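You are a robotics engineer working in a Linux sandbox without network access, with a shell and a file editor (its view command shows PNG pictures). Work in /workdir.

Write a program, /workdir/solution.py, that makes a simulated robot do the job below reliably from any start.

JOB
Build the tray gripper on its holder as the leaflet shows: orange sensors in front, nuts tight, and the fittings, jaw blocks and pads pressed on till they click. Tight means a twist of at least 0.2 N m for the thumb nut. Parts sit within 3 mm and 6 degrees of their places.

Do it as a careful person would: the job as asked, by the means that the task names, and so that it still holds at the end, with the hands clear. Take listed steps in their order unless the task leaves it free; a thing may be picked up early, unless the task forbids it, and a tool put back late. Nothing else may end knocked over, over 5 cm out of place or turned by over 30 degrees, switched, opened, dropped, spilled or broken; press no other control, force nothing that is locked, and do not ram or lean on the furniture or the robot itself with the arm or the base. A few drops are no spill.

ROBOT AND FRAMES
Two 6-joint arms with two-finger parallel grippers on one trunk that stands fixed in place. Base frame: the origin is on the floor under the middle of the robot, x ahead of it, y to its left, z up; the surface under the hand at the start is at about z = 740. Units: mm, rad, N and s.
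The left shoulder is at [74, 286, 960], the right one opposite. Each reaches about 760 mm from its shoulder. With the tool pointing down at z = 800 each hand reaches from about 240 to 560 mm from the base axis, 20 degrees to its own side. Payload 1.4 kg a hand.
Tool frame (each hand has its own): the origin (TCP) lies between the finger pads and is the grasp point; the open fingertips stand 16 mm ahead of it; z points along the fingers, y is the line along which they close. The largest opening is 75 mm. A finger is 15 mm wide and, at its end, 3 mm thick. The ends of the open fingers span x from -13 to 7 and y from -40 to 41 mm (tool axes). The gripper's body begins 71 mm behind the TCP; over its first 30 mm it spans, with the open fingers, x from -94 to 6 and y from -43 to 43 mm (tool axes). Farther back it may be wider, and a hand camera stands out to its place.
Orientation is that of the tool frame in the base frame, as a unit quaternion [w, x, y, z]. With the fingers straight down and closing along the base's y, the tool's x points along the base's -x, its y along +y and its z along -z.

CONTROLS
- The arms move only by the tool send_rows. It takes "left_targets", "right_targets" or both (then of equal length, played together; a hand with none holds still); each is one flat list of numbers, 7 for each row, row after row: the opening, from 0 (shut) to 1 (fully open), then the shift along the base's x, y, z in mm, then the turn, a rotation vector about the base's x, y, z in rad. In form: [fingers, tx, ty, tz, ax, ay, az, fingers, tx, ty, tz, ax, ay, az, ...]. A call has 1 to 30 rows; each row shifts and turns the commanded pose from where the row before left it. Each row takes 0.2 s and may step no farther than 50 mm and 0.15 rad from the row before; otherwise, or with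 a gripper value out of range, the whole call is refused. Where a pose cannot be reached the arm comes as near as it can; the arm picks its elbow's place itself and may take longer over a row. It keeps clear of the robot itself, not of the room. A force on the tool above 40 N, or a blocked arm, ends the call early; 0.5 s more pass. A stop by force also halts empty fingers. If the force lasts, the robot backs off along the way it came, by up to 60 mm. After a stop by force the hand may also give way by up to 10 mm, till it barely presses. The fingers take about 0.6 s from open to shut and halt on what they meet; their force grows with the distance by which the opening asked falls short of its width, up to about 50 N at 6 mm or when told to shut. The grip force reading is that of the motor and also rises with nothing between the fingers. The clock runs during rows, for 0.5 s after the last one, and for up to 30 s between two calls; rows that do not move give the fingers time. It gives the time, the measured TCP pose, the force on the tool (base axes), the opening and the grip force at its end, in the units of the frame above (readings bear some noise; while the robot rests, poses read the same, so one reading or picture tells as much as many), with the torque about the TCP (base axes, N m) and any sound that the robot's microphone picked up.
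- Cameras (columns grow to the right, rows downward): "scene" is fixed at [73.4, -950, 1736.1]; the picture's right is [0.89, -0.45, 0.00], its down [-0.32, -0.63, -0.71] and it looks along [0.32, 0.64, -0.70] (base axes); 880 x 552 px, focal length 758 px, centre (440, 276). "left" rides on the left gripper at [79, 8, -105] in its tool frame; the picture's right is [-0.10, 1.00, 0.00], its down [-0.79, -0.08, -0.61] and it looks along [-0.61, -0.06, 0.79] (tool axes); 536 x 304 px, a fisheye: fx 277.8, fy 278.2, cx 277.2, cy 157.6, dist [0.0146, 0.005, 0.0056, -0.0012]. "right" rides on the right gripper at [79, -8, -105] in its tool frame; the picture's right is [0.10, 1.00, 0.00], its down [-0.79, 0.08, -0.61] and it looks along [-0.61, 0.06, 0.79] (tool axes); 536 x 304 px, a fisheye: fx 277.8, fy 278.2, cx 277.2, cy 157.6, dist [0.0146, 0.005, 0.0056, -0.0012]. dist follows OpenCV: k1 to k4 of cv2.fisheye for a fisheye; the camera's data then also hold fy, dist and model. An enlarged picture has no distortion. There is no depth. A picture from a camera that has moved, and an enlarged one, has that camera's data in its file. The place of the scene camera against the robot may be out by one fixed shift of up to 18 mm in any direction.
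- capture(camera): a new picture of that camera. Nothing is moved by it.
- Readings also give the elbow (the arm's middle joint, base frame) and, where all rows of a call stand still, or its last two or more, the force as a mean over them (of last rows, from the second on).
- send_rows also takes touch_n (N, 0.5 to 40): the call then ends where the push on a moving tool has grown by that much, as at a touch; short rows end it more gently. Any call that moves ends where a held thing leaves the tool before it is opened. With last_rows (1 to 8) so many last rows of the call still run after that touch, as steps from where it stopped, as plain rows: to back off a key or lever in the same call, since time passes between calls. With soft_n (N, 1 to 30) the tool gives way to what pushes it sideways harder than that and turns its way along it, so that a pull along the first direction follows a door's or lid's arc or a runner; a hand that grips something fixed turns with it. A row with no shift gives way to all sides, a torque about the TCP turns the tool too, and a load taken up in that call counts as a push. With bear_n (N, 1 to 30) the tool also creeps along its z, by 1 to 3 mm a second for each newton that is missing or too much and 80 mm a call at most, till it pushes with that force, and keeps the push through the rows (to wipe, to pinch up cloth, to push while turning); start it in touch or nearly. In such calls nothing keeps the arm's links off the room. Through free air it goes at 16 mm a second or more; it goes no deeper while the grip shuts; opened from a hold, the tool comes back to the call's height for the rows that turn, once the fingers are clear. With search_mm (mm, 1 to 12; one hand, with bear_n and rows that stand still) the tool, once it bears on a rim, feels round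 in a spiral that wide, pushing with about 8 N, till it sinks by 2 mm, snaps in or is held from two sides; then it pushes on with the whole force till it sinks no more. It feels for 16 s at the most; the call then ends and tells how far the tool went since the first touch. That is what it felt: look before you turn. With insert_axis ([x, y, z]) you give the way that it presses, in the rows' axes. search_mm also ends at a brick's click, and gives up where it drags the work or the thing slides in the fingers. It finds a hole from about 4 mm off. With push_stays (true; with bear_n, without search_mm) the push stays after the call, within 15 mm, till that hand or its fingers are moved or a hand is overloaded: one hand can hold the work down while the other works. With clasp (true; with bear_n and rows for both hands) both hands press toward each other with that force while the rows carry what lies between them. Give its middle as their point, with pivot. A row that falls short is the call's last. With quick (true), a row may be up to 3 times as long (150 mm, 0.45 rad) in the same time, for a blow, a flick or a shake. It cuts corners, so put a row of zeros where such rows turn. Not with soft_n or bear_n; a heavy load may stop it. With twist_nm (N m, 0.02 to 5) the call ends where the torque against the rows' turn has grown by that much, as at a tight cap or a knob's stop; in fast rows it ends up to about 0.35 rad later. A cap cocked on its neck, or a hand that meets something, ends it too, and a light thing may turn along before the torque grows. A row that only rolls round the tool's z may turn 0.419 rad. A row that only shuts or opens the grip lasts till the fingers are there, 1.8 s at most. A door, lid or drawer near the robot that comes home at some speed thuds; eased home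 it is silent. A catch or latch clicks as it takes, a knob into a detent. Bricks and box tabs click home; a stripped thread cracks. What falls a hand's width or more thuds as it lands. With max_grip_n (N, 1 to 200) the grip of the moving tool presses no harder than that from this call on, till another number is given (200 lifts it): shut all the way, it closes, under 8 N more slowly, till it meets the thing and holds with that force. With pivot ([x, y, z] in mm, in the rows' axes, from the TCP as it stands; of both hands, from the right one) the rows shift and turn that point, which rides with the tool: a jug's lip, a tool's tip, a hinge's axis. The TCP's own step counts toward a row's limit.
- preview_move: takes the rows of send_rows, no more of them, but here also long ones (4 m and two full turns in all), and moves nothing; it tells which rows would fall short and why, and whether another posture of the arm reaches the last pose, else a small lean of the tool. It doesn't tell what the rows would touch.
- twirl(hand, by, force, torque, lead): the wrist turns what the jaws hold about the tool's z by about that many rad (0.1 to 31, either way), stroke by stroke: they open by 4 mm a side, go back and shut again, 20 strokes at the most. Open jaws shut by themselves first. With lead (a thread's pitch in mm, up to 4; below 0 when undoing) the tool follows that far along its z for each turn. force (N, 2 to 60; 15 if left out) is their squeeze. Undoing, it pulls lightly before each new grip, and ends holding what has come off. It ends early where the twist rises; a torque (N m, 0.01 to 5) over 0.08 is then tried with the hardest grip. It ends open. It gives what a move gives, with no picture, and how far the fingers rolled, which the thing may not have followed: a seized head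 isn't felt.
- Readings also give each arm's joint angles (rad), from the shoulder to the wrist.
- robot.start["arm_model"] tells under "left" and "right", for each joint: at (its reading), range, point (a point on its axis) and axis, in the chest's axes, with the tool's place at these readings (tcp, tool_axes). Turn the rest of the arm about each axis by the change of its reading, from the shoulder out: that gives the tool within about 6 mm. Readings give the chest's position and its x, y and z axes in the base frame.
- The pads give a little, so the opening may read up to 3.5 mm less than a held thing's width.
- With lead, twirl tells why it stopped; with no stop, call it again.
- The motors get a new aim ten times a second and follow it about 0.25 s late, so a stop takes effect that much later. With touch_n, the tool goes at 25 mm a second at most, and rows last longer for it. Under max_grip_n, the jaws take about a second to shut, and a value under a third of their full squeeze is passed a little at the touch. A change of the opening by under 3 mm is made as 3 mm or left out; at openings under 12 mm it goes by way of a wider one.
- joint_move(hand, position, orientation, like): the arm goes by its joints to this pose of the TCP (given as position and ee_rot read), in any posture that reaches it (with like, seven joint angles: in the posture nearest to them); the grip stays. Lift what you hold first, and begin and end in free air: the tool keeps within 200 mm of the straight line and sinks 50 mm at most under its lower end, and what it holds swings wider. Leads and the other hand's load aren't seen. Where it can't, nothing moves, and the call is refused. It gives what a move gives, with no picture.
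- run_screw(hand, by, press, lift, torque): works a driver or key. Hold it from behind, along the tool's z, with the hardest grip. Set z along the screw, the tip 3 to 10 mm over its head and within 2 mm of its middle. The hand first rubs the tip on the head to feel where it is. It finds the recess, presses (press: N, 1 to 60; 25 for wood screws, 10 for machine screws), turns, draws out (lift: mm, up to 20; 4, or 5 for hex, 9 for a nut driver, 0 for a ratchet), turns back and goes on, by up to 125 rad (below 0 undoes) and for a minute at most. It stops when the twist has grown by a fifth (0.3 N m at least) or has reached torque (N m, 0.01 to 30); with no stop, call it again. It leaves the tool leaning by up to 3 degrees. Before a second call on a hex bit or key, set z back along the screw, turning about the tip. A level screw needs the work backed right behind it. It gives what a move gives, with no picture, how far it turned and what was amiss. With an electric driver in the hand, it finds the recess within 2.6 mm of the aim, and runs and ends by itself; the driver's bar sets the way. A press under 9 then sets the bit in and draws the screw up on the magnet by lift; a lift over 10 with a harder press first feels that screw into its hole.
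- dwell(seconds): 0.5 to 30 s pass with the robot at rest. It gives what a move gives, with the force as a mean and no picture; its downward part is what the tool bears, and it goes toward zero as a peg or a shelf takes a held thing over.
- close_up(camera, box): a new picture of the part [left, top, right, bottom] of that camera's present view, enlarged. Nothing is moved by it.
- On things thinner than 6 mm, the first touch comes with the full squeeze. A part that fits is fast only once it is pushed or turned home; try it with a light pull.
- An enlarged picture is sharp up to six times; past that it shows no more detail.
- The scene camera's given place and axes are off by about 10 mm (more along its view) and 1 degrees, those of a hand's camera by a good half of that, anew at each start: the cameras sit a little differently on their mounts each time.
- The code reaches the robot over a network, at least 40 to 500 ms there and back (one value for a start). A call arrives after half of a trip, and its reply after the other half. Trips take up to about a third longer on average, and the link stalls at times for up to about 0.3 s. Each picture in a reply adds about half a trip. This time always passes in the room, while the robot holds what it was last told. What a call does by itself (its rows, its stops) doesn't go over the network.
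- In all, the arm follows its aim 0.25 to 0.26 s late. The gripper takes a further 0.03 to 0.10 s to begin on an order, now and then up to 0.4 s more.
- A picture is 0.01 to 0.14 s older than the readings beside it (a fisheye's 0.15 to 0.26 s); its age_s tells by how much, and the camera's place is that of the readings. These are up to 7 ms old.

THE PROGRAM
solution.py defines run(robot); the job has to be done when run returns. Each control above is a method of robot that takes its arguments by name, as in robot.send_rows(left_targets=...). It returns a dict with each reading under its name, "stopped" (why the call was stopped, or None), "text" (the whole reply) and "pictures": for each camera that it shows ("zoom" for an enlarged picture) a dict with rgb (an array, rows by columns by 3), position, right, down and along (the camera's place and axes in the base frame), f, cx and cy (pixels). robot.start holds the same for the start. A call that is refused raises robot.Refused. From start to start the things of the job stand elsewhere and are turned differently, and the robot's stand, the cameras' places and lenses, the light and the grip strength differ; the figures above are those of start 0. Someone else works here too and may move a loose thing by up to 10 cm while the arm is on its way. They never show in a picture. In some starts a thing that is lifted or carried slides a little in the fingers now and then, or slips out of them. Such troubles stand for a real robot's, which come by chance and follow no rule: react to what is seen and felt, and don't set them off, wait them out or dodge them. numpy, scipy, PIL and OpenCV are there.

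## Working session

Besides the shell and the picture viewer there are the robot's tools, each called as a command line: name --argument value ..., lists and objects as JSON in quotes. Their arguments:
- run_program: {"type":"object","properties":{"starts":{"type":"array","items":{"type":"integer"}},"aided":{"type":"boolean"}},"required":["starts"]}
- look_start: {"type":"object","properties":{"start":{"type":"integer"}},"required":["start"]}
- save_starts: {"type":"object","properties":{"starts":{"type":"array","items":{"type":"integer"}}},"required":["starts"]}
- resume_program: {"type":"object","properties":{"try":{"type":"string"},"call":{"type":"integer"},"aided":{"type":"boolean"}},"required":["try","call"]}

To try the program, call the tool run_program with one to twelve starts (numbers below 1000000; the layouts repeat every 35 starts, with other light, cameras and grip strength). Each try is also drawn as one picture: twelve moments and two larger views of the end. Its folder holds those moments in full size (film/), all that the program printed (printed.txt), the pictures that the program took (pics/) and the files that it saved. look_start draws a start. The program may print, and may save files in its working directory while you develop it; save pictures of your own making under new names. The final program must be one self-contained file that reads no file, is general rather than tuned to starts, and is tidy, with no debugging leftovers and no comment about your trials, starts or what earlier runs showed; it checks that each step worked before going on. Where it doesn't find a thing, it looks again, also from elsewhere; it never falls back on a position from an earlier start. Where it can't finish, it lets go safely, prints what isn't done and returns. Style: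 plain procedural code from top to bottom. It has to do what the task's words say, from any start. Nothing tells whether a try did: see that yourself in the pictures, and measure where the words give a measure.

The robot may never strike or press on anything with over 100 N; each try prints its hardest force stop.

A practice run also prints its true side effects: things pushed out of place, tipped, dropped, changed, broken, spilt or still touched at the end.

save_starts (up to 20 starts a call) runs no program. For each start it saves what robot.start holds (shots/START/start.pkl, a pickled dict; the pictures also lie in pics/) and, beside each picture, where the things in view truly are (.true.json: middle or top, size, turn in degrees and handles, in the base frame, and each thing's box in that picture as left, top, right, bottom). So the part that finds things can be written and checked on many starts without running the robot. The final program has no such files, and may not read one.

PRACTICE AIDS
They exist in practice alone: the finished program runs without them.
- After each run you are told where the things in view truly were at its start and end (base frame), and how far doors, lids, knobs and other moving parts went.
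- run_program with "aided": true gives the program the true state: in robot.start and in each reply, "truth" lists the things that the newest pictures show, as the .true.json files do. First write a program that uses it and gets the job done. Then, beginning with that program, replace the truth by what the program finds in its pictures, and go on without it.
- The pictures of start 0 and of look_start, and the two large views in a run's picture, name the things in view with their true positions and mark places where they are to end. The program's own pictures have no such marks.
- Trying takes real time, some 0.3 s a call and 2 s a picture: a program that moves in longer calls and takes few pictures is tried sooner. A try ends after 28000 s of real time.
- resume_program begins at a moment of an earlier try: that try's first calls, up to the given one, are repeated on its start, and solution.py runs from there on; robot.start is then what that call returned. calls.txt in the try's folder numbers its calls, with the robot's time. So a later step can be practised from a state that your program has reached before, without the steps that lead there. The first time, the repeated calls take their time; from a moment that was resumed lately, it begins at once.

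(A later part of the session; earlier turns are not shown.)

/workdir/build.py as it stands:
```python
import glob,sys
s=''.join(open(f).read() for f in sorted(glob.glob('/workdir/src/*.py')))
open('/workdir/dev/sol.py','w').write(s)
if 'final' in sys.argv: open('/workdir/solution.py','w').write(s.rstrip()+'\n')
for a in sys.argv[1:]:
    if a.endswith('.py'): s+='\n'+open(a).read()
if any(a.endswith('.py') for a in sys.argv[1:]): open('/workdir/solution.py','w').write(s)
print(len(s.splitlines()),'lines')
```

run_program --starts '[36,41,42,47,48,49,50,52,88,89,70,86]' --aided true

```text
start 36: the program ran to its end; ended at 1133 s after 715 calls; force stops 0; side effects: none; picture: runs/028_start36/film.png
truly, at the start (base frame, mm): adapter plate middle [484.0, 504.0, 745.0], turned -47.0 degrees; gripper head middle [433.0, 327.0, 760.0], turned -108.0 degrees; dowel pin middle [560.0, -353.0, 755.0], turned 118.0 degrees; finger plate middle [540.0, -93.0, 799.0], turned -90.0 degrees; lock pin middle [485.0, -224.0, 764.0], turned 90.0 degrees; tray sensor middle [351.0, -204.0, 768.0], turned -90.0 degrees; rubber buffer middle [516.0, -336.0, 757.0], turned -105.0 degrees; dowel pin middle [386.0, -2.0, 755.0], turned -171.0 degrees; finger plate middle [540.0, -137.0, 799.0], turned -90.0 degrees; lock pin middle [485.0, -276.0, 764.0], turned 90.0 degrees; tray sensor middle [399.0, -204.0, 768.0], turned -90.0 degrees; rubber buffer middle [564.0, -17.0, 756.0], turned -94.0 degrees; thumb nut middle [307.0, 183.0, 747.0], turned -176.0 degrees; air fitting middle [351.0, -156.0, 763.0], turned -90.0 degrees; jaw block middle [560.0, 186.0, 752.0], turned -160.0 degrees; finger pad middle [573.0, -185.0, 749.0], turned 104.0 degrees
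truly, at the end (base frame, mm): adapter plate middle [480.0, 100.0, 785.0], turned -90.0 degrees; gripper head middle [479.0, 100.0, 810.0], turned -90.0 degrees; dowel pin middle [495.0, 113.0, 783.0], turned 134.0 degrees; finger plate middle [480.0, 175.0, 889.0], turned -91.0 degrees; lock pin middle [480.0, 183.0, 844.0], turned 176.0 degrees; tray sensor middle [432.0, 176.0, 865.0], turned -91.0 degrees; rubber buffer middle [526.0, 174.0, 858.0], turned -89.0 degrees; dowel pin middle [495.0, 87.0, 783.0], turned -161.0 degrees; finger plate middle [479.0, 25.0, 889.0], turned -90.0 degrees; lock pin middle [479.0, 17.0, 844.0], turned 2.0 degrees; tray sensor middle [433.0, 26.0, 865.0], turned -91.0 degrees; rubber buffer middle [526.0, 25.0, 858.0], turned -8.0 degrees; thumb nut middle [480.0, 58.0, 829.0], turned 151.0 degrees; air fitting middle [473.0, 86.0, 827.0], turned -90.0 degrees; jaw block middle [480.0, 175.0, 838.0], turned -91.0 degrees; finger pad middle [479.0, 25.0, 943.0], turned 90.0 degrees
The tray gripper is built.
missing []
real 2072 s, clock 1133, calls 715, pics 246

start 41: the program ran to its end; ended at 1254 s after 711 calls; force stops 0; side effects: none; picture: runs/028_start41/film.png
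truly, at the start (base frame, mm): adapter plate middle [452.0, 284.0, 745.0], turned -86.0 degrees; gripper head middle [352.0, 430.0, 760.0], turned -82.0 degrees; dowel pin middle [306.0, -48.0, 755.0], turned -146.0 degrees; finger plate middle [540.0, -93.0, 799.0], turned -90.0 degrees; lock pin middle [485.0, -224.0, 764.0], turned 90.0 degrees; tray sensor middle [351.0, -204.0, 768.0], turned -90.0 degrees; rubber buffer middle [416.0, -28.0, 757.0], turned -76.0 degrees; dowel pin middle [450.0, -185.0, 755.0], turned -88.0 degrees; finger plate middle [540.0, -137.0, 799.0], turned -90.0 degrees; lock pin middle [485.0, -276.0, 764.0], turned 90.0 degrees; tray sensor middle [399.0, -204.0, 768.0], turned -90.0 degrees; rubber buffer middle [419.0, -362.0, 756.0], turned -155.0 degrees; thumb nut middle [325.0, 100.0, 747.0], turned -120.0 degrees; air fitting middle [351.0, -156.0, 763.0], turned -90.0 degrees; jaw block middle [587.0, 264.0, 752.0], turned 127.0 degrees; finger pad middle [564.0, -221.0, 749.0], turned -97.0 degrees
truly, at the end (base frame, mm): adapter plate middle [480.0, 100.0, 785.0], turned -90.0 degrees; gripper head middle [479.0, 100.0, 810.0], turned -90.0 degrees; finger plate middle [479.0, 175.0, 889.0], turned -89.0 degrees; lock pin middle [480.0, 183.0, 844.0], turned 171.0 degrees; tray sensor middle [433.0, 174.0, 865.0], turned -89.0 degrees; rubber buffer middle [526.0, 176.0, 858.0], turned -37.0 degrees; finger plate middle [480.0, 25.0, 889.0], turned -90.0 degrees; lock pin middle [480.0, 16.0, 844.0], turned 10.0 degrees; tray sensor middle [432.0, 25.0, 865.0], turned -90.0 degrees; rubber buffer middle [527.0, 25.0, 858.0], turned -86.0 degrees; thumb nut middle [480.0, 142.0, 829.0], turned -140.0 degrees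; air fitting middle [473.0, 86.0, 827.0], turned -90.0 degrees; jaw block middle [479.0, 175.0, 838.0], turned 91.0 degrees; finger pad middle [480.0, 25.0, 943.0], turned -90.0 degrees; thumb nut middle [480.0, 58.0, 829.0], turned -42.0 degrees; air fitting middle [473.0, 114.0, 827.0], turned -91.0 degrees
The tray gripper is built.
missing []
real 2349 s, clock 1254, calls 711, pics 246

start 42: the program ran to its end; ended at 1389 s after 734 calls; force stops 0; side effects: none; picture: runs/028_start42/film.png
truly, at the start (base frame, mm): adapter plate middle [448.0, 118.0, 745.0], turned 179.0 degrees; gripper head middle [307.0, 283.0, 760.0], turned -84.0 degrees; dowel pin middle [439.0, -130.0, 755.0], turned 86.0 degrees; finger plate middle [490.0, -193.0, 799.0], turned -90.0 degrees; lock pin middle [435.0, -324.0, 764.0], turned 90.0 degrees; tray sensor middle [301.0, -304.0, 768.0], turned -90.0 degrees; rubber buffer middle [598.0, -172.0, 757.0], turned -60.0 degrees; dowel pin middle [395.0, -249.0, 755.0], turned -163.0 degrees; finger plate middle [490.0, -237.0, 799.0], turned -90.0 degrees; lock pin middle [435.0, -376.0, 764.0], turned 90.0 degrees; tray sensor middle [349.0, -304.0, 768.0], turned -90.0 degrees; rubber buffer middle [578.0, -110.0, 756.0], turned 16.0 degrees; thumb nut middle [341.0, 93.0, 747.0], turned 142.0 degrees; air fitting middle [301.0, -256.0, 763.0], turned -90.0 degrees; jaw block middle [448.0, 198.0, 756.0], turned -98.0 degrees; finger pad middle [567.0, -321.0, 749.0], turned -120.0 degrees
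truly, at the end (base frame, mm): adapter plate middle [431.0, 1.0, 785.0], turned -90.0 degrees; gripper head middle [430.0, 0.0, 810.0], turned -90.0 degrees; dowel pin middle [445.0, -13.0, 783.0], turned 91.0 degrees; finger plate middle [430.0, 75.0, 889.0], turned -91.0 degrees; lock pin middle [431.0, 83.0, 844.0], turned 175.0 degrees; tray sensor middle [383.0, 76.0, 865.0], turned -92.0 degrees; rubber buffer middle [477.0, 75.0, 858.0], turned -20.0 degrees; dowel pin middle [445.0, 13.0, 783.0], turned -160.0 degrees; finger plate middle [429.0, -75.0, 889.0], turned -90.0 degrees; lock pin middle [430.0, -83.0, 844.0], turned 170.0 degrees; tray sensor middle [382.0, -74.0, 865.0], turned -91.0 degrees; rubber buffer middle [476.0, -75.0, 858.0], turned 22.0 degrees; thumb nut middle [430.0, 42.0, 829.0], turned 105.0 degrees; air fitting middle [424.0, 14.0, 827.0], turned -42.0 degrees; jaw block middle [430.0, 75.0, 838.0], turned -91.0 degrees; finger pad middle [430.0, 75.0, 943.0], turned -90.0 degrees
The tray gripper is built.
missing []
real 2467 s, clock 1388, calls 734, pics 252

start 47: the program ran to its end; ended at 1332 s after 797 calls; force stops 0; side effects: none; picture: runs/028_start47/film.png
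truly, at the start (base frame, mm): adapter plate middle [402.0, 235.0, 745.0], turned 87.0 degrees; gripper head middle [291.0, 289.0, 760.0], turned -68.0 degrees; dowel pin middle [509.0, -94.0, 755.0], turned -59.0 degrees; finger plate middle [490.0, -193.0, 799.0], turned -90.0 degrees; lock pin middle [435.0, -324.0, 764.0], turned 90.0 degrees; tray sensor middle [301.0, -304.0, 768.0], turned -90.0 degrees; rubber buffer middle [272.0, -420.0, 757.0], turned -159.0 degrees; dowel pin middle [559.0, -24.0, 755.0], turned 143.0 degrees; finger plate middle [490.0, -237.0, 799.0], turned -90.0 degrees; lock pin middle [435.0, -376.0, 764.0], turned 90.0 degrees; tray sensor middle [349.0, -304.0, 768.0], turned -90.0 degrees; rubber buffer middle [591.0, -143.0, 756.0], turned 107.0 degrees; thumb nut middle [276.0, 54.0, 747.0], turned 56.0 degrees; air fitting middle [301.0, -256.0, 763.0], turned -90.0 degrees; jaw block middle [510.0, 85.0, 752.0], turned 36.0 degrees; finger pad middle [611.0, -263.0, 749.0], turned -77.0 degrees
truly, at the end (base frame, mm): adapter plate middle [429.0, 1.0, 785.0], turned -90.0 degrees; gripper head middle [430.0, 0.0, 810.0], turned -90.0 degrees; dowel pin middle [445.0, -13.0, 783.0], turned -55.0 degrees; finger plate middle [430.0, 76.0, 889.0], turned -91.0 degrees; lock pin middle [430.0, 83.0, 844.0], turned 176.0 degrees; tray sensor middle [383.0, 76.0, 865.0], turned -91.0 degrees; rubber buffer middle [476.0, -74.0, 858.0], turned -83.0 degrees; dowel pin middle [445.0, 13.0, 783.0], turned 136.0 degrees; finger plate middle [429.0, -74.0, 889.0], turned -89.0 degrees; lock pin middle [429.0, -82.0, 844.0], turned 170.0 degrees; tray sensor middle [382.0, -75.0, 865.0], turned -90.0 degrees; rubber buffer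 middle [477.0, 75.0, 858.0], turned 146.0 degrees; thumb nut middle [430.0, 42.0, 829.0], turned 29.0 degrees; air fitting middle [424.0, 14.0, 827.0], turned -39.0 degrees; jaw block middle [430.0, 75.0, 838.0], turned 89.0 degrees; finger pad middle [430.0, 76.0, 943.0], turned -90.0 degrees
The tray gripper is built.
missing []
real 2385 s, clock 1332, calls 797, pics 260

start 48: the program ran to its end; ended at 1314 s after 774 calls; force stops 0; side effects: none; picture: runs/028_start48/film.png
truly, at the start (base frame, mm): adapter plate middle [382.0, 145.0, 745.0], turned 124.0 degrees; gripper head middle [267.0, 224.0, 760.0], turned -78.0 degrees; dowel pin middle [299.0, -412.0, 755.0], turned 38.0 degrees; finger plate middle [490.0, -193.0, 799.0], turned -90.0 degrees; lock pin middle [435.0, -324.0, 764.0], turned 90.0 degrees; tray sensor middle [301.0, -304.0, 768.0], turned -90.0 degrees; rubber buffer middle [470.0, -475.0, 757.0], turned -111.0 degrees; dowel pin middle [304.0, 5.0, 755.0], turned -43.0 degrees; finger plate middle [490.0, -236.0, 799.0], turned -90.0 degrees; lock pin middle [435.0, -376.0, 764.0], turned 90.0 degrees; tray sensor middle [349.0, -304.0, 768.0], turned -90.0 degrees; rubber buffer middle [401.0, -131.0, 756.0], turned -8.0 degrees; thumb nut middle [255.0, -2.0, 747.0], turned -67.0 degrees; air fitting middle [301.0, -256.0, 763.0], turned -90.0 degrees; jaw block middle [521.0, 86.0, 752.0], turned -21.0 degrees; finger pad middle [624.0, -197.0, 749.0], turned -114.0 degrees
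truly, at the end (base frame, mm): adapter plate middle [429.0, 0.0, 785.0], turned -90.0 degrees; gripper head middle [430.0, 0.0, 810.0], turned -90.0 degrees; finger plate middle [431.0, 75.0, 889.0], turned -90.0 degrees; lock pin middle [431.0, 84.0, 844.0], turned 179.0 degrees; tray sensor middle [383.0, 75.0, 865.0], turned -92.0 degrees; rubber buffer middle [477.0, -75.0, 858.0], turned -112.0 degrees; finger plate middle [430.0, -75.0, 889.0], turned -91.0 degrees; lock pin middle [430.0, -83.0, 844.0], turned 169.0 degrees; tray sensor middle [383.0, -74.0, 865.0], turned -90.0 degrees; rubber buffer middle [477.0, 75.0, 858.0], turned -14.0 degrees; thumb nut middle [430.0, -42.0, 829.0], turned -114.0 degrees; air fitting middle [424.0, 14.0, 827.0], turned -38.0 degrees; jaw block middle [430.0, -75.0, 838.0], turned 89.0 degrees; finger pad middle [430.0, -75.0, 943.0], turned -90.0 degrees; thumb nut middle [430.0, 42.0, 829.0], turned 83.0 degrees; air fitting middle [424.0, -14.0, 827.0], turned -73.0 degrees
The tray gripper is built.
missing []
real 2483 s, clock 1314, calls 774, pics 276

start 49: the program ran to its end; ended at 1331 s after 721 calls; force stops 0; side effects: none; picture: runs/028_start49/film.png
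truly, at the start (base frame, mm): adapter plate middle [491.0, 234.0, 745.0], turned -97.0 degrees; gripper head middle [403.0, 149.0, 760.0], turned -91.0 degrees; dowel pin middle [486.0, -502.0, 755.0], turned 161.0 degrees; finger plate middle [590.0, -243.0, 799.0], turned -90.0 degrees; lock pin middle [535.0, -374.0, 764.0], turned 90.0 degrees; tray sensor middle [401.0, -354.0, 768.0], turned -90.0 degrees; rubber buffer middle [524.0, -161.0, 757.0], turned 115.0 degrees; dowel pin middle [698.0, -488.0, 755.0], turned -164.0 degrees; finger plate middle [590.0, -287.0, 799.0], turned -90.0 degrees; lock pin middle [535.0, -426.0, 764.0], turned 90.0 degrees; tray sensor middle [449.0, -354.0, 768.0], turned -90.0 degrees; rubber buffer middle [352.0, -369.0, 756.0], turned 8.0 degrees; thumb nut middle [467.0, 88.0, 747.0], turned -177.0 degrees; air fitting middle [401.0, -306.0, 763.0], turned -90.0 degrees; jaw block middle [625.0, 99.0, 752.0], turned -10.0 degrees; finger pad middle [612.0, -332.0, 749.0], turned -63.0 degrees
truly, at the end (base frame, mm): adapter plate middle [530.0, -50.0, 785.0], turned -90.0 degrees; gripper head middle [530.0, -50.0, 810.0], turned -90.0 degrees; dowel pin middle [545.0, -63.0, 783.0], turned -144.0 degrees; finger plate middle [530.0, 26.0, 889.0], turned -90.0 degrees; lock pin middle [530.0, 33.0, 844.0], turned 179.0 degrees; tray sensor middle [483.0, -125.0, 865.0], turned -92.0 degrees; rubber buffer middle [577.0, 25.0, 858.0], turned 99.0 degrees; dowel pin middle [545.0, -37.0, 783.0], turned -147.0 degrees; finger plate middle [530.0, -125.0, 889.0], turned -90.0 degrees; lock pin middle [530.0, -133.0, 844.0], turned 10.0 degrees; tray sensor middle [483.0, 25.0, 865.0], turned -90.0 degrees; rubber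 buffer middle [577.0, -126.0, 858.0], turned -5.0 degrees; thumb nut middle [530.0, -8.0, 829.0], turned 136.0 degrees; air fitting middle [524.0, -36.0, 827.0], turned -89.0 degrees; jaw block middle [530.0, 25.0, 838.0], turned 90.0 degrees; finger pad middle [530.0, -125.0, 943.0], turned -91.0 degrees
The tray gripper is built.
missing []
real 2353 s, clock 1331, calls 721, pics 246

start 50: the program ran to its end; ended at 1340 s after 707 calls; force stops 0; side effects: none; picture: runs/028_start50/film.png
truly, at the start (base frame, mm): adapter plate middle [558.0, -17.0, 745.0], turned 66.0 degrees; gripper head middle [344.0, 273.0, 760.0], turned -93.0 degrees; dowel pin middle [229.0, 66.0, 755.0], turned -61.0 degrees; finger plate middle [490.0, -193.0, 799.0], turned -90.0 degrees; lock pin middle [435.0, -324.0, 764.0], turned 90.0 degrees; tray sensor middle [301.0, -304.0, 768.0], turned -90.0 degrees; rubber buffer middle [721.0, -395.0, 757.0], turned -27.0 degrees; dowel pin middle [278.0, -436.0, 755.0], turned -24.0 degrees; finger plate middle [490.0, -237.0, 799.0], turned -90.0 degrees; lock pin middle [435.0, -376.0, 764.0], turned 90.0 degrees; tray sensor middle [349.0, -304.0, 768.0], turned -90.0 degrees; rubber buffer middle [340.0, -436.0, 756.0], turned -14.0 degrees; thumb nut middle [322.0, 122.0, 747.0], turned -136.0 degrees; air fitting middle [301.0, -256.0, 763.0], turned -90.0 degrees; jaw block middle [439.0, 150.0, 752.0], turned 140.0 degrees; finger pad middle [594.0, -268.0, 749.0], turned -157.0 degrees
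truly, at the end (base frame, mm): adapter plate middle [429.0, 0.0, 785.0], turned -90.0 degrees; gripper head middle [430.0, 0.0, 810.0], turned -90.0 degrees; dowel pin middle [445.0, 13.0, 783.0], turned -27.0 degrees; finger plate middle [430.0, 75.0, 889.0], turned -88.0 degrees; lock pin middle [430.0, 83.0, 844.0], turned -180.0 degrees; tray sensor middle [383.0, 74.0, 865.0], turned -13.0 degrees; rubber buffer middle [477.0, 77.0, 858.0], turned -26.0 degrees; finger plate middle [430.0, -75.0, 889.0], turned -90.0 degrees; lock pin middle [430.0, -82.0, 844.0], turned 9.0 degrees; tray sensor middle [383.0, -75.0, 865.0], turned -90.0 degrees; rubber buffer middle [477.0, -74.0, 858.0], turned -1.0 degrees; thumb nut middle [430.0, 42.0, 829.0], turned 180.0 degrees; air fitting middle [424.0, 14.0, 827.0], turned -46.0 degrees; jaw block middle [430.0, 75.0, 838.0], turned 92.0 degrees; finger pad middle [430.0, 73.0, 943.0], turned -88.0 degrees; thumb nut middle [430.0, -42.0, 829.0], turned -119.0 degrees
The tray gripper is built.
missing []
real 2325 s, clock 1340, calls 707, pics 243

start 52: the program ran to its end; ended at 1137 s after 728 calls; force stops 0; side effects: none; picture: runs/028_start52/film.png
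truly, at the start (base frame, mm): adapter plate middle [561.0, 147.0, 745.0], turned -65.0 degrees; gripper head middle [379.0, 249.0, 760.0], turned 27.0 degrees; dowel pin middle [643.0, 6.0, 755.0], turned 134.0 degrees; finger plate middle [540.0, -143.0, 799.0], turned -90.0 degrees; lock pin middle [485.0, -274.0, 764.0], turned 90.0 degrees; tray sensor middle [351.0, -254.0, 768.0], turned -90.0 degrees; rubber buffer middle [712.0, -202.0, 757.0], turned 79.0 degrees; dowel pin middle [377.0, -23.0, 755.0], turned -87.0 degrees; finger plate middle [540.0, -186.0, 799.0], turned -90.0 degrees; tray sensor middle [399.0, -254.0, 768.0], turned -90.0 degrees; rubber buffer middle [450.0, -242.0, 756.0], turned -28.0 degrees; thumb nut middle [349.0, 141.0, 747.0], turned 115.0 degrees; air fitting middle [351.0, -206.0, 763.0], turned -90.0 degrees; jaw block middle [581.0, 262.0, 756.0], turned -93.0 degrees; finger pad middle [598.0, -268.0, 749.0], turned -83.0 degrees; thumb nut middle [390.0, 42.0, 747.0], turned 128.0 degrees
truly, at the end (base frame, mm): adapter plate middle [479.0, 51.0, 785.0], turned -90.0 degrees; gripper head middle [480.0, 50.0, 810.0], turned -89.0 degrees; dowel pin middle [495.0, 63.0, 783.0], turned 130.0 degrees; finger plate middle [479.0, 125.0, 889.0], turned -89.0 degrees; lock pin middle [481.0, -33.0, 844.0], turned -178.0 degrees; tray sensor middle [432.0, 125.0, 865.0], turned -90.0 degrees; rubber buffer middle [526.0, 125.0, 858.0], turned 82.0 degrees; dowel pin middle [495.0, 37.0, 783.0], turned -81.0 degrees; finger plate middle [481.0, -24.0, 889.0], turned -88.0 degrees; lock pin middle [479.0, 133.0, 844.0], turned -9.0 degrees; tray sensor middle [434.0, -26.0, 865.0], turned -89.0 degrees; rubber buffer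 middle [528.0, -24.0, 858.0], turned -48.0 degrees; thumb nut middle [480.0, 92.0, 829.0], turned 88.0 degrees; air fitting middle [474.0, 64.0, 827.0], turned -11.0 degrees; jaw block middle [479.0, 125.0, 838.0], turned -89.0 degrees; finger pad middle [481.0, -23.0, 943.0], turned -88.0 degrees
The tray gripper is built.
missing []
real 2177 s, clock 1137, calls 728, pics 251

start 88: the program ran to its end; ended at 1359 s after 816 calls; force stops 0; side effects: none; picture: runs/028_start88/film.png
truly, at the start (base frame, mm): adapter plate middle [388.0, 324.0, 745.0], turned 162.0 degrees; gripper head middle [340.0, 464.0, 760.0], turned 176.0 degrees; dowel pin middle [398.0, -309.0, 755.0], turned 46.0 degrees; finger plate middle [490.0, -43.0, 799.0], turned -90.0 degrees; lock pin middle [435.0, -174.0, 764.0], turned 90.0 degrees; tray sensor middle [301.0, -154.0, 768.0], turned -90.0 degrees; rubber buffer middle [632.0, -246.0, 757.0], turned 148.0 degrees; dowel pin middle [245.0, -106.0, 755.0], turned 154.0 degrees; finger plate middle [490.0, -87.0, 799.0], turned -90.0 degrees; lock pin middle [435.0, -226.0, 764.0], turned 90.0 degrees; tray sensor middle [349.0, -154.0, 768.0], turned -90.0 degrees; rubber buffer middle [251.0, 109.0, 756.0], turned -151.0 degrees; thumb nut middle [295.0, 276.0, 747.0], turned -77.0 degrees; air fitting middle [301.0, -106.0, 763.0], turned -90.0 degrees; jaw block middle [530.0, 248.0, 752.0], turned -178.0 degrees; finger pad middle [523.0, -184.0, 749.0], turned -82.0 degrees
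truly, at the end (base frame, mm): adapter plate middle [430.0, 151.0, 785.0], turned -90.0 degrees; gripper head middle [429.0, 150.0, 810.0], turned -90.0 degrees; dowel pin middle [445.0, 163.0, 783.0], turned 148.0 degrees; finger plate middle [430.0, 75.0, 889.0], turned -90.0 degrees; lock pin middle [430.0, 233.0, 844.0], turned 178.0 degrees; tray sensor middle [382.0, 75.0, 865.0], turned -91.0 degrees; rubber buffer middle [476.0, 225.0, 858.0], turned 162.0 degrees; dowel pin middle [445.0, 137.0, 783.0], turned -179.0 degrees; finger plate middle [429.0, 225.0, 889.0], turned -91.0 degrees; lock pin middle [429.0, 67.0, 844.0], turned 2.0 degrees; tray sensor middle [382.0, 226.0, 865.0], turned -91.0 degrees; rubber buffer middle [477.0, 76.0, 858.0], turned -116.0 degrees; thumb nut middle [430.0, 192.0, 829.0], turned -126.0 degrees; air fitting middle [423.0, 136.0, 827.0], turned -92.0 degrees; jaw block middle [429.0, 75.0, 838.0], turned -90.0 degrees; finger pad middle [430.0, 75.0, 943.0], turned -91.0 degrees
The tray gripper is built.
missing []
real 2467 s, clock 1359, calls 816, pics 273

start 89: the program ran to its end; ended at 1657 s after 896 calls; force stops 0; side effects: none; picture: runs/028_start89/film.png
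truly, at the start (base frame, mm): adapter plate middle [684.0, 168.0, 745.0], turned -136.0 degrees; gripper head middle [418.0, 418.0, 760.0], turned 142.0 degrees; dowel pin middle [524.0, 262.0, 755.0], turned 159.0 degrees; finger plate middle [590.0, -43.0, 799.0], turned -90.0 degrees; lock pin middle [535.0, -174.0, 764.0], turned 90.0 degrees; tray sensor middle [401.0, -154.0, 768.0], turned -90.0 degrees; rubber buffer middle [503.0, -198.0, 760.0], turned -71.0 degrees; dowel pin middle [550.0, -280.0, 755.0], turned 81.0 degrees; finger plate middle [590.0, -87.0, 799.0], turned -90.0 degrees; lock pin middle [535.0, -226.0, 764.0], turned 90.0 degrees; tray sensor middle [449.0, -154.0, 768.0], turned -90.0 degrees; rubber buffer middle [351.0, -92.0, 756.0], turned 164.0 degrees; thumb nut middle [449.0, 175.0, 747.0], turned -79.0 degrees; air fitting middle [401.0, -106.0, 763.0], turned -90.0 degrees; jaw block middle [692.0, 332.0, 756.0], turned -79.0 degrees; finger pad middle [639.0, -130.0, 749.0], turned 117.0 degrees
truly, at the end (base frame, mm): adapter plate middle [530.0, 150.0, 785.0], turned -89.0 degrees; gripper head middle [530.0, 149.0, 810.0], turned -89.0 degrees; dowel pin middle [545.0, 137.0, 784.0], turned 147.0 degrees; finger plate middle [529.0, 224.0, 889.0], turned -90.0 degrees; lock pin middle [529.0, 232.0, 844.0], turned 170.0 degrees; tray sensor middle [482.0, 225.0, 865.0], turned -91.0 degrees; rubber buffer middle [576.0, 224.0, 858.0], turned -55.0 degrees; dowel pin middle [545.0, 163.0, 784.0], turned 74.0 degrees; finger plate middle [532.0, 74.0, 889.0], turned -90.0 degrees; lock pin middle [531.0, 66.0, 844.0], turned 9.0 degrees; tray sensor middle [484.0, 75.0, 865.0], turned -15.0 degrees; rubber buffer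 middle [578.0, 75.0, 858.0], turned -164.0 degrees; thumb nut middle [530.0, 192.0, 829.0], turned -82.0 degrees; air fitting middle [524.0, 135.0, 827.0], turned -110.0 degrees; jaw block middle [531.0, 74.0, 838.0], turned -90.0 degrees; finger pad middle [532.0, 74.0, 943.0], turned 90.0 degrees
The tray gripper is built.
missing []
real 2930 s, clock 1657, calls 896, pics 292

start 70: the program ran to its end; ended at 1537 s after 795 calls; force stops 0; side effects: none; picture: runs/028_start70/film.png
truly, at the start (base frame, mm): adapter plate middle [550.0, 69.0, 745.0], turned 164.0 degrees; gripper head middle [370.0, 222.0, 760.0], turned 110.0 degrees; dowel pin middle [256.0, -340.0, 755.0], turned 124.0 degrees; finger plate middle [490.0, -243.0, 799.0], turned -90.0 degrees; lock pin middle [435.0, -374.0, 764.0], turned 90.0 degrees; tray sensor middle [301.0, -354.0, 768.0], turned -90.0 degrees; rubber buffer middle [252.0, -224.0, 757.0], turned -43.0 degrees; dowel pin middle [384.0, -195.0, 755.0], turned 56.0 degrees; finger plate middle [490.0, -287.0, 799.0], turned -90.0 degrees; lock pin middle [435.0, -426.0, 764.0], turned 90.0 degrees; tray sensor middle [349.0, -354.0, 768.0], turned -90.0 degrees; rubber buffer middle [527.0, -151.0, 756.0], turned -81.0 degrees; thumb nut middle [318.0, -47.0, 747.0], turned -47.0 degrees; air fitting middle [301.0, -306.0, 763.0], turned -90.0 degrees; jaw block middle [586.0, 166.0, 756.0], turned -90.0 degrees; finger pad middle [567.0, -321.0, 749.0], turned 140.0 degrees
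truly, at the end (base frame, mm): adapter plate middle [430.0, -50.0, 785.0], turned -90.0 degrees; gripper head middle [430.0, -50.0, 810.0], turned -90.0 degrees; finger plate middle [430.0, 25.0, 889.0], turned -90.0 degrees; lock pin middle [431.0, 33.0, 844.0], turned 171.0 degrees; tray sensor middle [383.0, 25.0, 865.0], turned -90.0 degrees; rubber buffer middle [477.0, 26.0, 858.0], turned -47.0 degrees; dowel pin middle [445.0, -63.0, 784.0], turned 53.0 degrees; finger plate middle [430.0, -124.0, 889.0], turned -91.0 degrees; lock pin middle [430.0, -132.0, 844.0], turned 169.0 degrees; tray sensor middle [383.0, -124.0, 865.0], turned -91.0 degrees; rubber buffer middle [477.0, -125.0, 858.0], turned -80.0 degrees; thumb nut middle [430.0, -92.0, 829.0], turned -98.0 degrees; air fitting middle [424.0, -36.0, 827.0], turned -47.0 degrees; jaw block middle [430.0, 25.0, 838.0], turned -90.0 degrees; finger pad middle [430.0, 25.0, 943.0], turned 90.0 degrees; thumb nut middle [430.0, -8.0, 829.0], turned 76.0 degrees
The tray gripper is built.
missing []
real 2646 s, clock 1537, calls 795, pics 270

start 86: the program ran to its end; ended at 1466 s after 713 calls; force stops 1, the hardest at 40 N; side effects: none; picture: runs/028_start86/film.png
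truly, at the start (base frame, mm): adapter plate middle [493.0, 397.0, 745.0], turned 75.0 degrees; gripper head middle [325.0, 327.0, 760.0], turned 87.0 degrees; dowel pin middle [351.0, 127.0, 755.0], turned -133.0 degrees; finger plate middle [540.0, -143.0, 799.0], turned -90.0 degrees; lock pin middle [485.0, -274.0, 764.0], turned 90.0 degrees; tray sensor middle [351.0, -254.0, 768.0], turned -90.0 degrees; rubber buffer middle [484.0, -147.0, 757.0], turned -22.0 degrees; dowel pin middle [341.0, 179.0, 755.0], turned 61.0 degrees; finger plate middle [540.0, -186.0, 799.0], turned -90.0 degrees; lock pin middle [485.0, -326.0, 764.0], turned 90.0 degrees; tray sensor middle [399.0, -254.0, 768.0], turned -90.0 degrees; rubber buffer middle [365.0, -419.0, 756.0], turned -38.0 degrees; thumb nut middle [425.0, 192.0, 747.0], turned -87.0 degrees; air fitting middle [351.0, -206.0, 763.0], turned -90.0 degrees; jaw block middle [589.0, 34.0, 752.0], turned 179.0 degrees; finger pad middle [567.0, -254.0, 749.0], turned -79.0 degrees
truly, at the end (base frame, mm): adapter plate middle [480.0, 51.0, 785.0], turned -90.0 degrees; gripper head middle [480.0, 51.0, 810.0], turned -90.0 degrees; dowel pin middle [495.0, 38.0, 783.0], turned -130.0 degrees; finger plate middle [480.0, 126.0, 889.0], turned -90.0 degrees; lock pin middle [480.0, 134.0, 844.0], turned 2.0 degrees; tray sensor middle [433.0, 126.0, 865.0], turned -91.0 degrees; rubber buffer middle [527.0, 126.0, 858.0], turned 8.0 degrees; dowel pin middle [495.0, 63.0, 783.0], turned 57.0 degrees; finger plate middle [479.0, -24.0, 889.0], turned -91.0 degrees; lock pin middle [479.0, -32.0, 844.0], turned 10.0 degrees; tray sensor middle [432.0, -23.0, 865.0], turned -91.0 degrees; rubber buffer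 middle [526.0, -25.0, 858.0], turned -34.0 degrees; thumb nut middle [480.0, 92.0, 829.0], turned -127.0 degrees; air fitting middle [474.0, 65.0, 827.0], turned -5.0 degrees; jaw block middle [480.0, 126.0, 838.0], turned -90.0 degrees; finger pad middle [479.0, -24.0, 943.0], turned -91.0 degrees
The tray gripper is built.
missing []
real 2400 s, clock 1466, calls 713, pics 248
```

```bash
cd /workdir; cp -r src dev/src_028; python3 build.py final; wc -l solution.py; grep -n "hook\|open(\|truth\|pickle\|imwrite\|\.save" solution.py | head; python3 -c "import solution; print('ok')"; tail -80 solution.py
```

```text
2751 lines
2749 solution.py
ok


def make_way():
    """Moves the loose parts that the growing assembly would hem in."""
    for thing in loose_things():
        for _ in range(3):
            leg = way_aside(thing) if thing["known"] else None
            if leg is None or take(thing, leg) and set_down(leg["arm"], leg["target"]):
                break
            empty_hands()
            seek([thing["kind"]], 20)


def clicks_missing():
    return world["clicks"] < sum(step["kind"] in CLICKING for step in world["steps"] if step["part"])


def review():
    """Looks whether the parts that sit loosely are still home. The step of one that is not has to be done again.
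    If a part was heard to pop off, presses on the pads, and through them on the jaws. Sets the plates upright."""
    for step in world["steps"]:
        thing, arm = step["part"], world["left" if step["place"][1, 3] > 0 else "right"]
        if thing and thing["known"] and step["kind"] == "pad":
            if clicks_missing():
                step["clicks"] = world["clicks"]
                press_on_top(thing, step, PRESSES[1:])
            straighten(thing, step)
        if thing and step["kind"] in ("buffer", "sensor", "pin"):
            if not arm["parked"]:
                travel(arm, None)
            if not (look_at_seat(arm, thing, step, 3) and make_fast(thing, step)):
                forget(thing)
                step["part"], thing["done"] = None, False


def build():
    """Goes through the leaflet's open steps for as long as they succeed. Reviews the work after a thud, and at the end."""
    survey()
    for _ in range(len(STEPS) + 6 if len(things("holder", *KIT)) > len(KIT) else 0):
        step, thuds = next((s for s in world["steps"] if s["part"] is None), None), world["thuds"]
        if step is None:
            return
        below = [s for s in world["steps"] if s["kind"] == step["under"]]
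        under = min(below, key=lambda s: length(s["place"][:3, 3] - step["place"][:3, 3]), default=None)
        step["on"] = under["part"] if under else things("holder")[0]
        step["seat"] = inverse(under["place"]) @ step["place"] if under else step["place"]
        if step["kind"] == "head":
            make_way()
        if not fit_part(step):
            return
        if world["thuds"] > thuds or all(s["part"] for s in world["steps"]):
            review()


def empty_hands():
    for hand in HANDS:
        if world[hand]["holds"]:
            put_away(world[hand])


def finish():
    """Puts down whatever is still held, takes the hands clear and says what is not done."""
    empty_hands()
    for arm in (world[hand] for hand in HANDS):
        if not arm["parked"] and not travel(arm, None):
            back_off(arm)
    undone = [step["kind"] for step in world["steps"] if step["part"] is None]
    print("Not in place: " + ", ".join(undone) if undone else "The tray gripper is built.")


def run(robot):
    begin(robot)
    for _ in range(3):
        try:
            if not all(step["part"] for step in world["steps"]):
                empty_hands()
                build()
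        except (robot.Refused, ValueError, RuntimeError, LookupError, TypeError) as trouble:
            print("Interrupted:", trouble)
    finish()
```

```bash
cd /workdir; ls runs | tail -15
```

```text
027_start51
027_start53
027_start54
028_start36
028_start41
028_start42
028_start47
028_start48
028_start49
028_start50
028_start52
028_start70
028_start86
028_start88
028_start89
```

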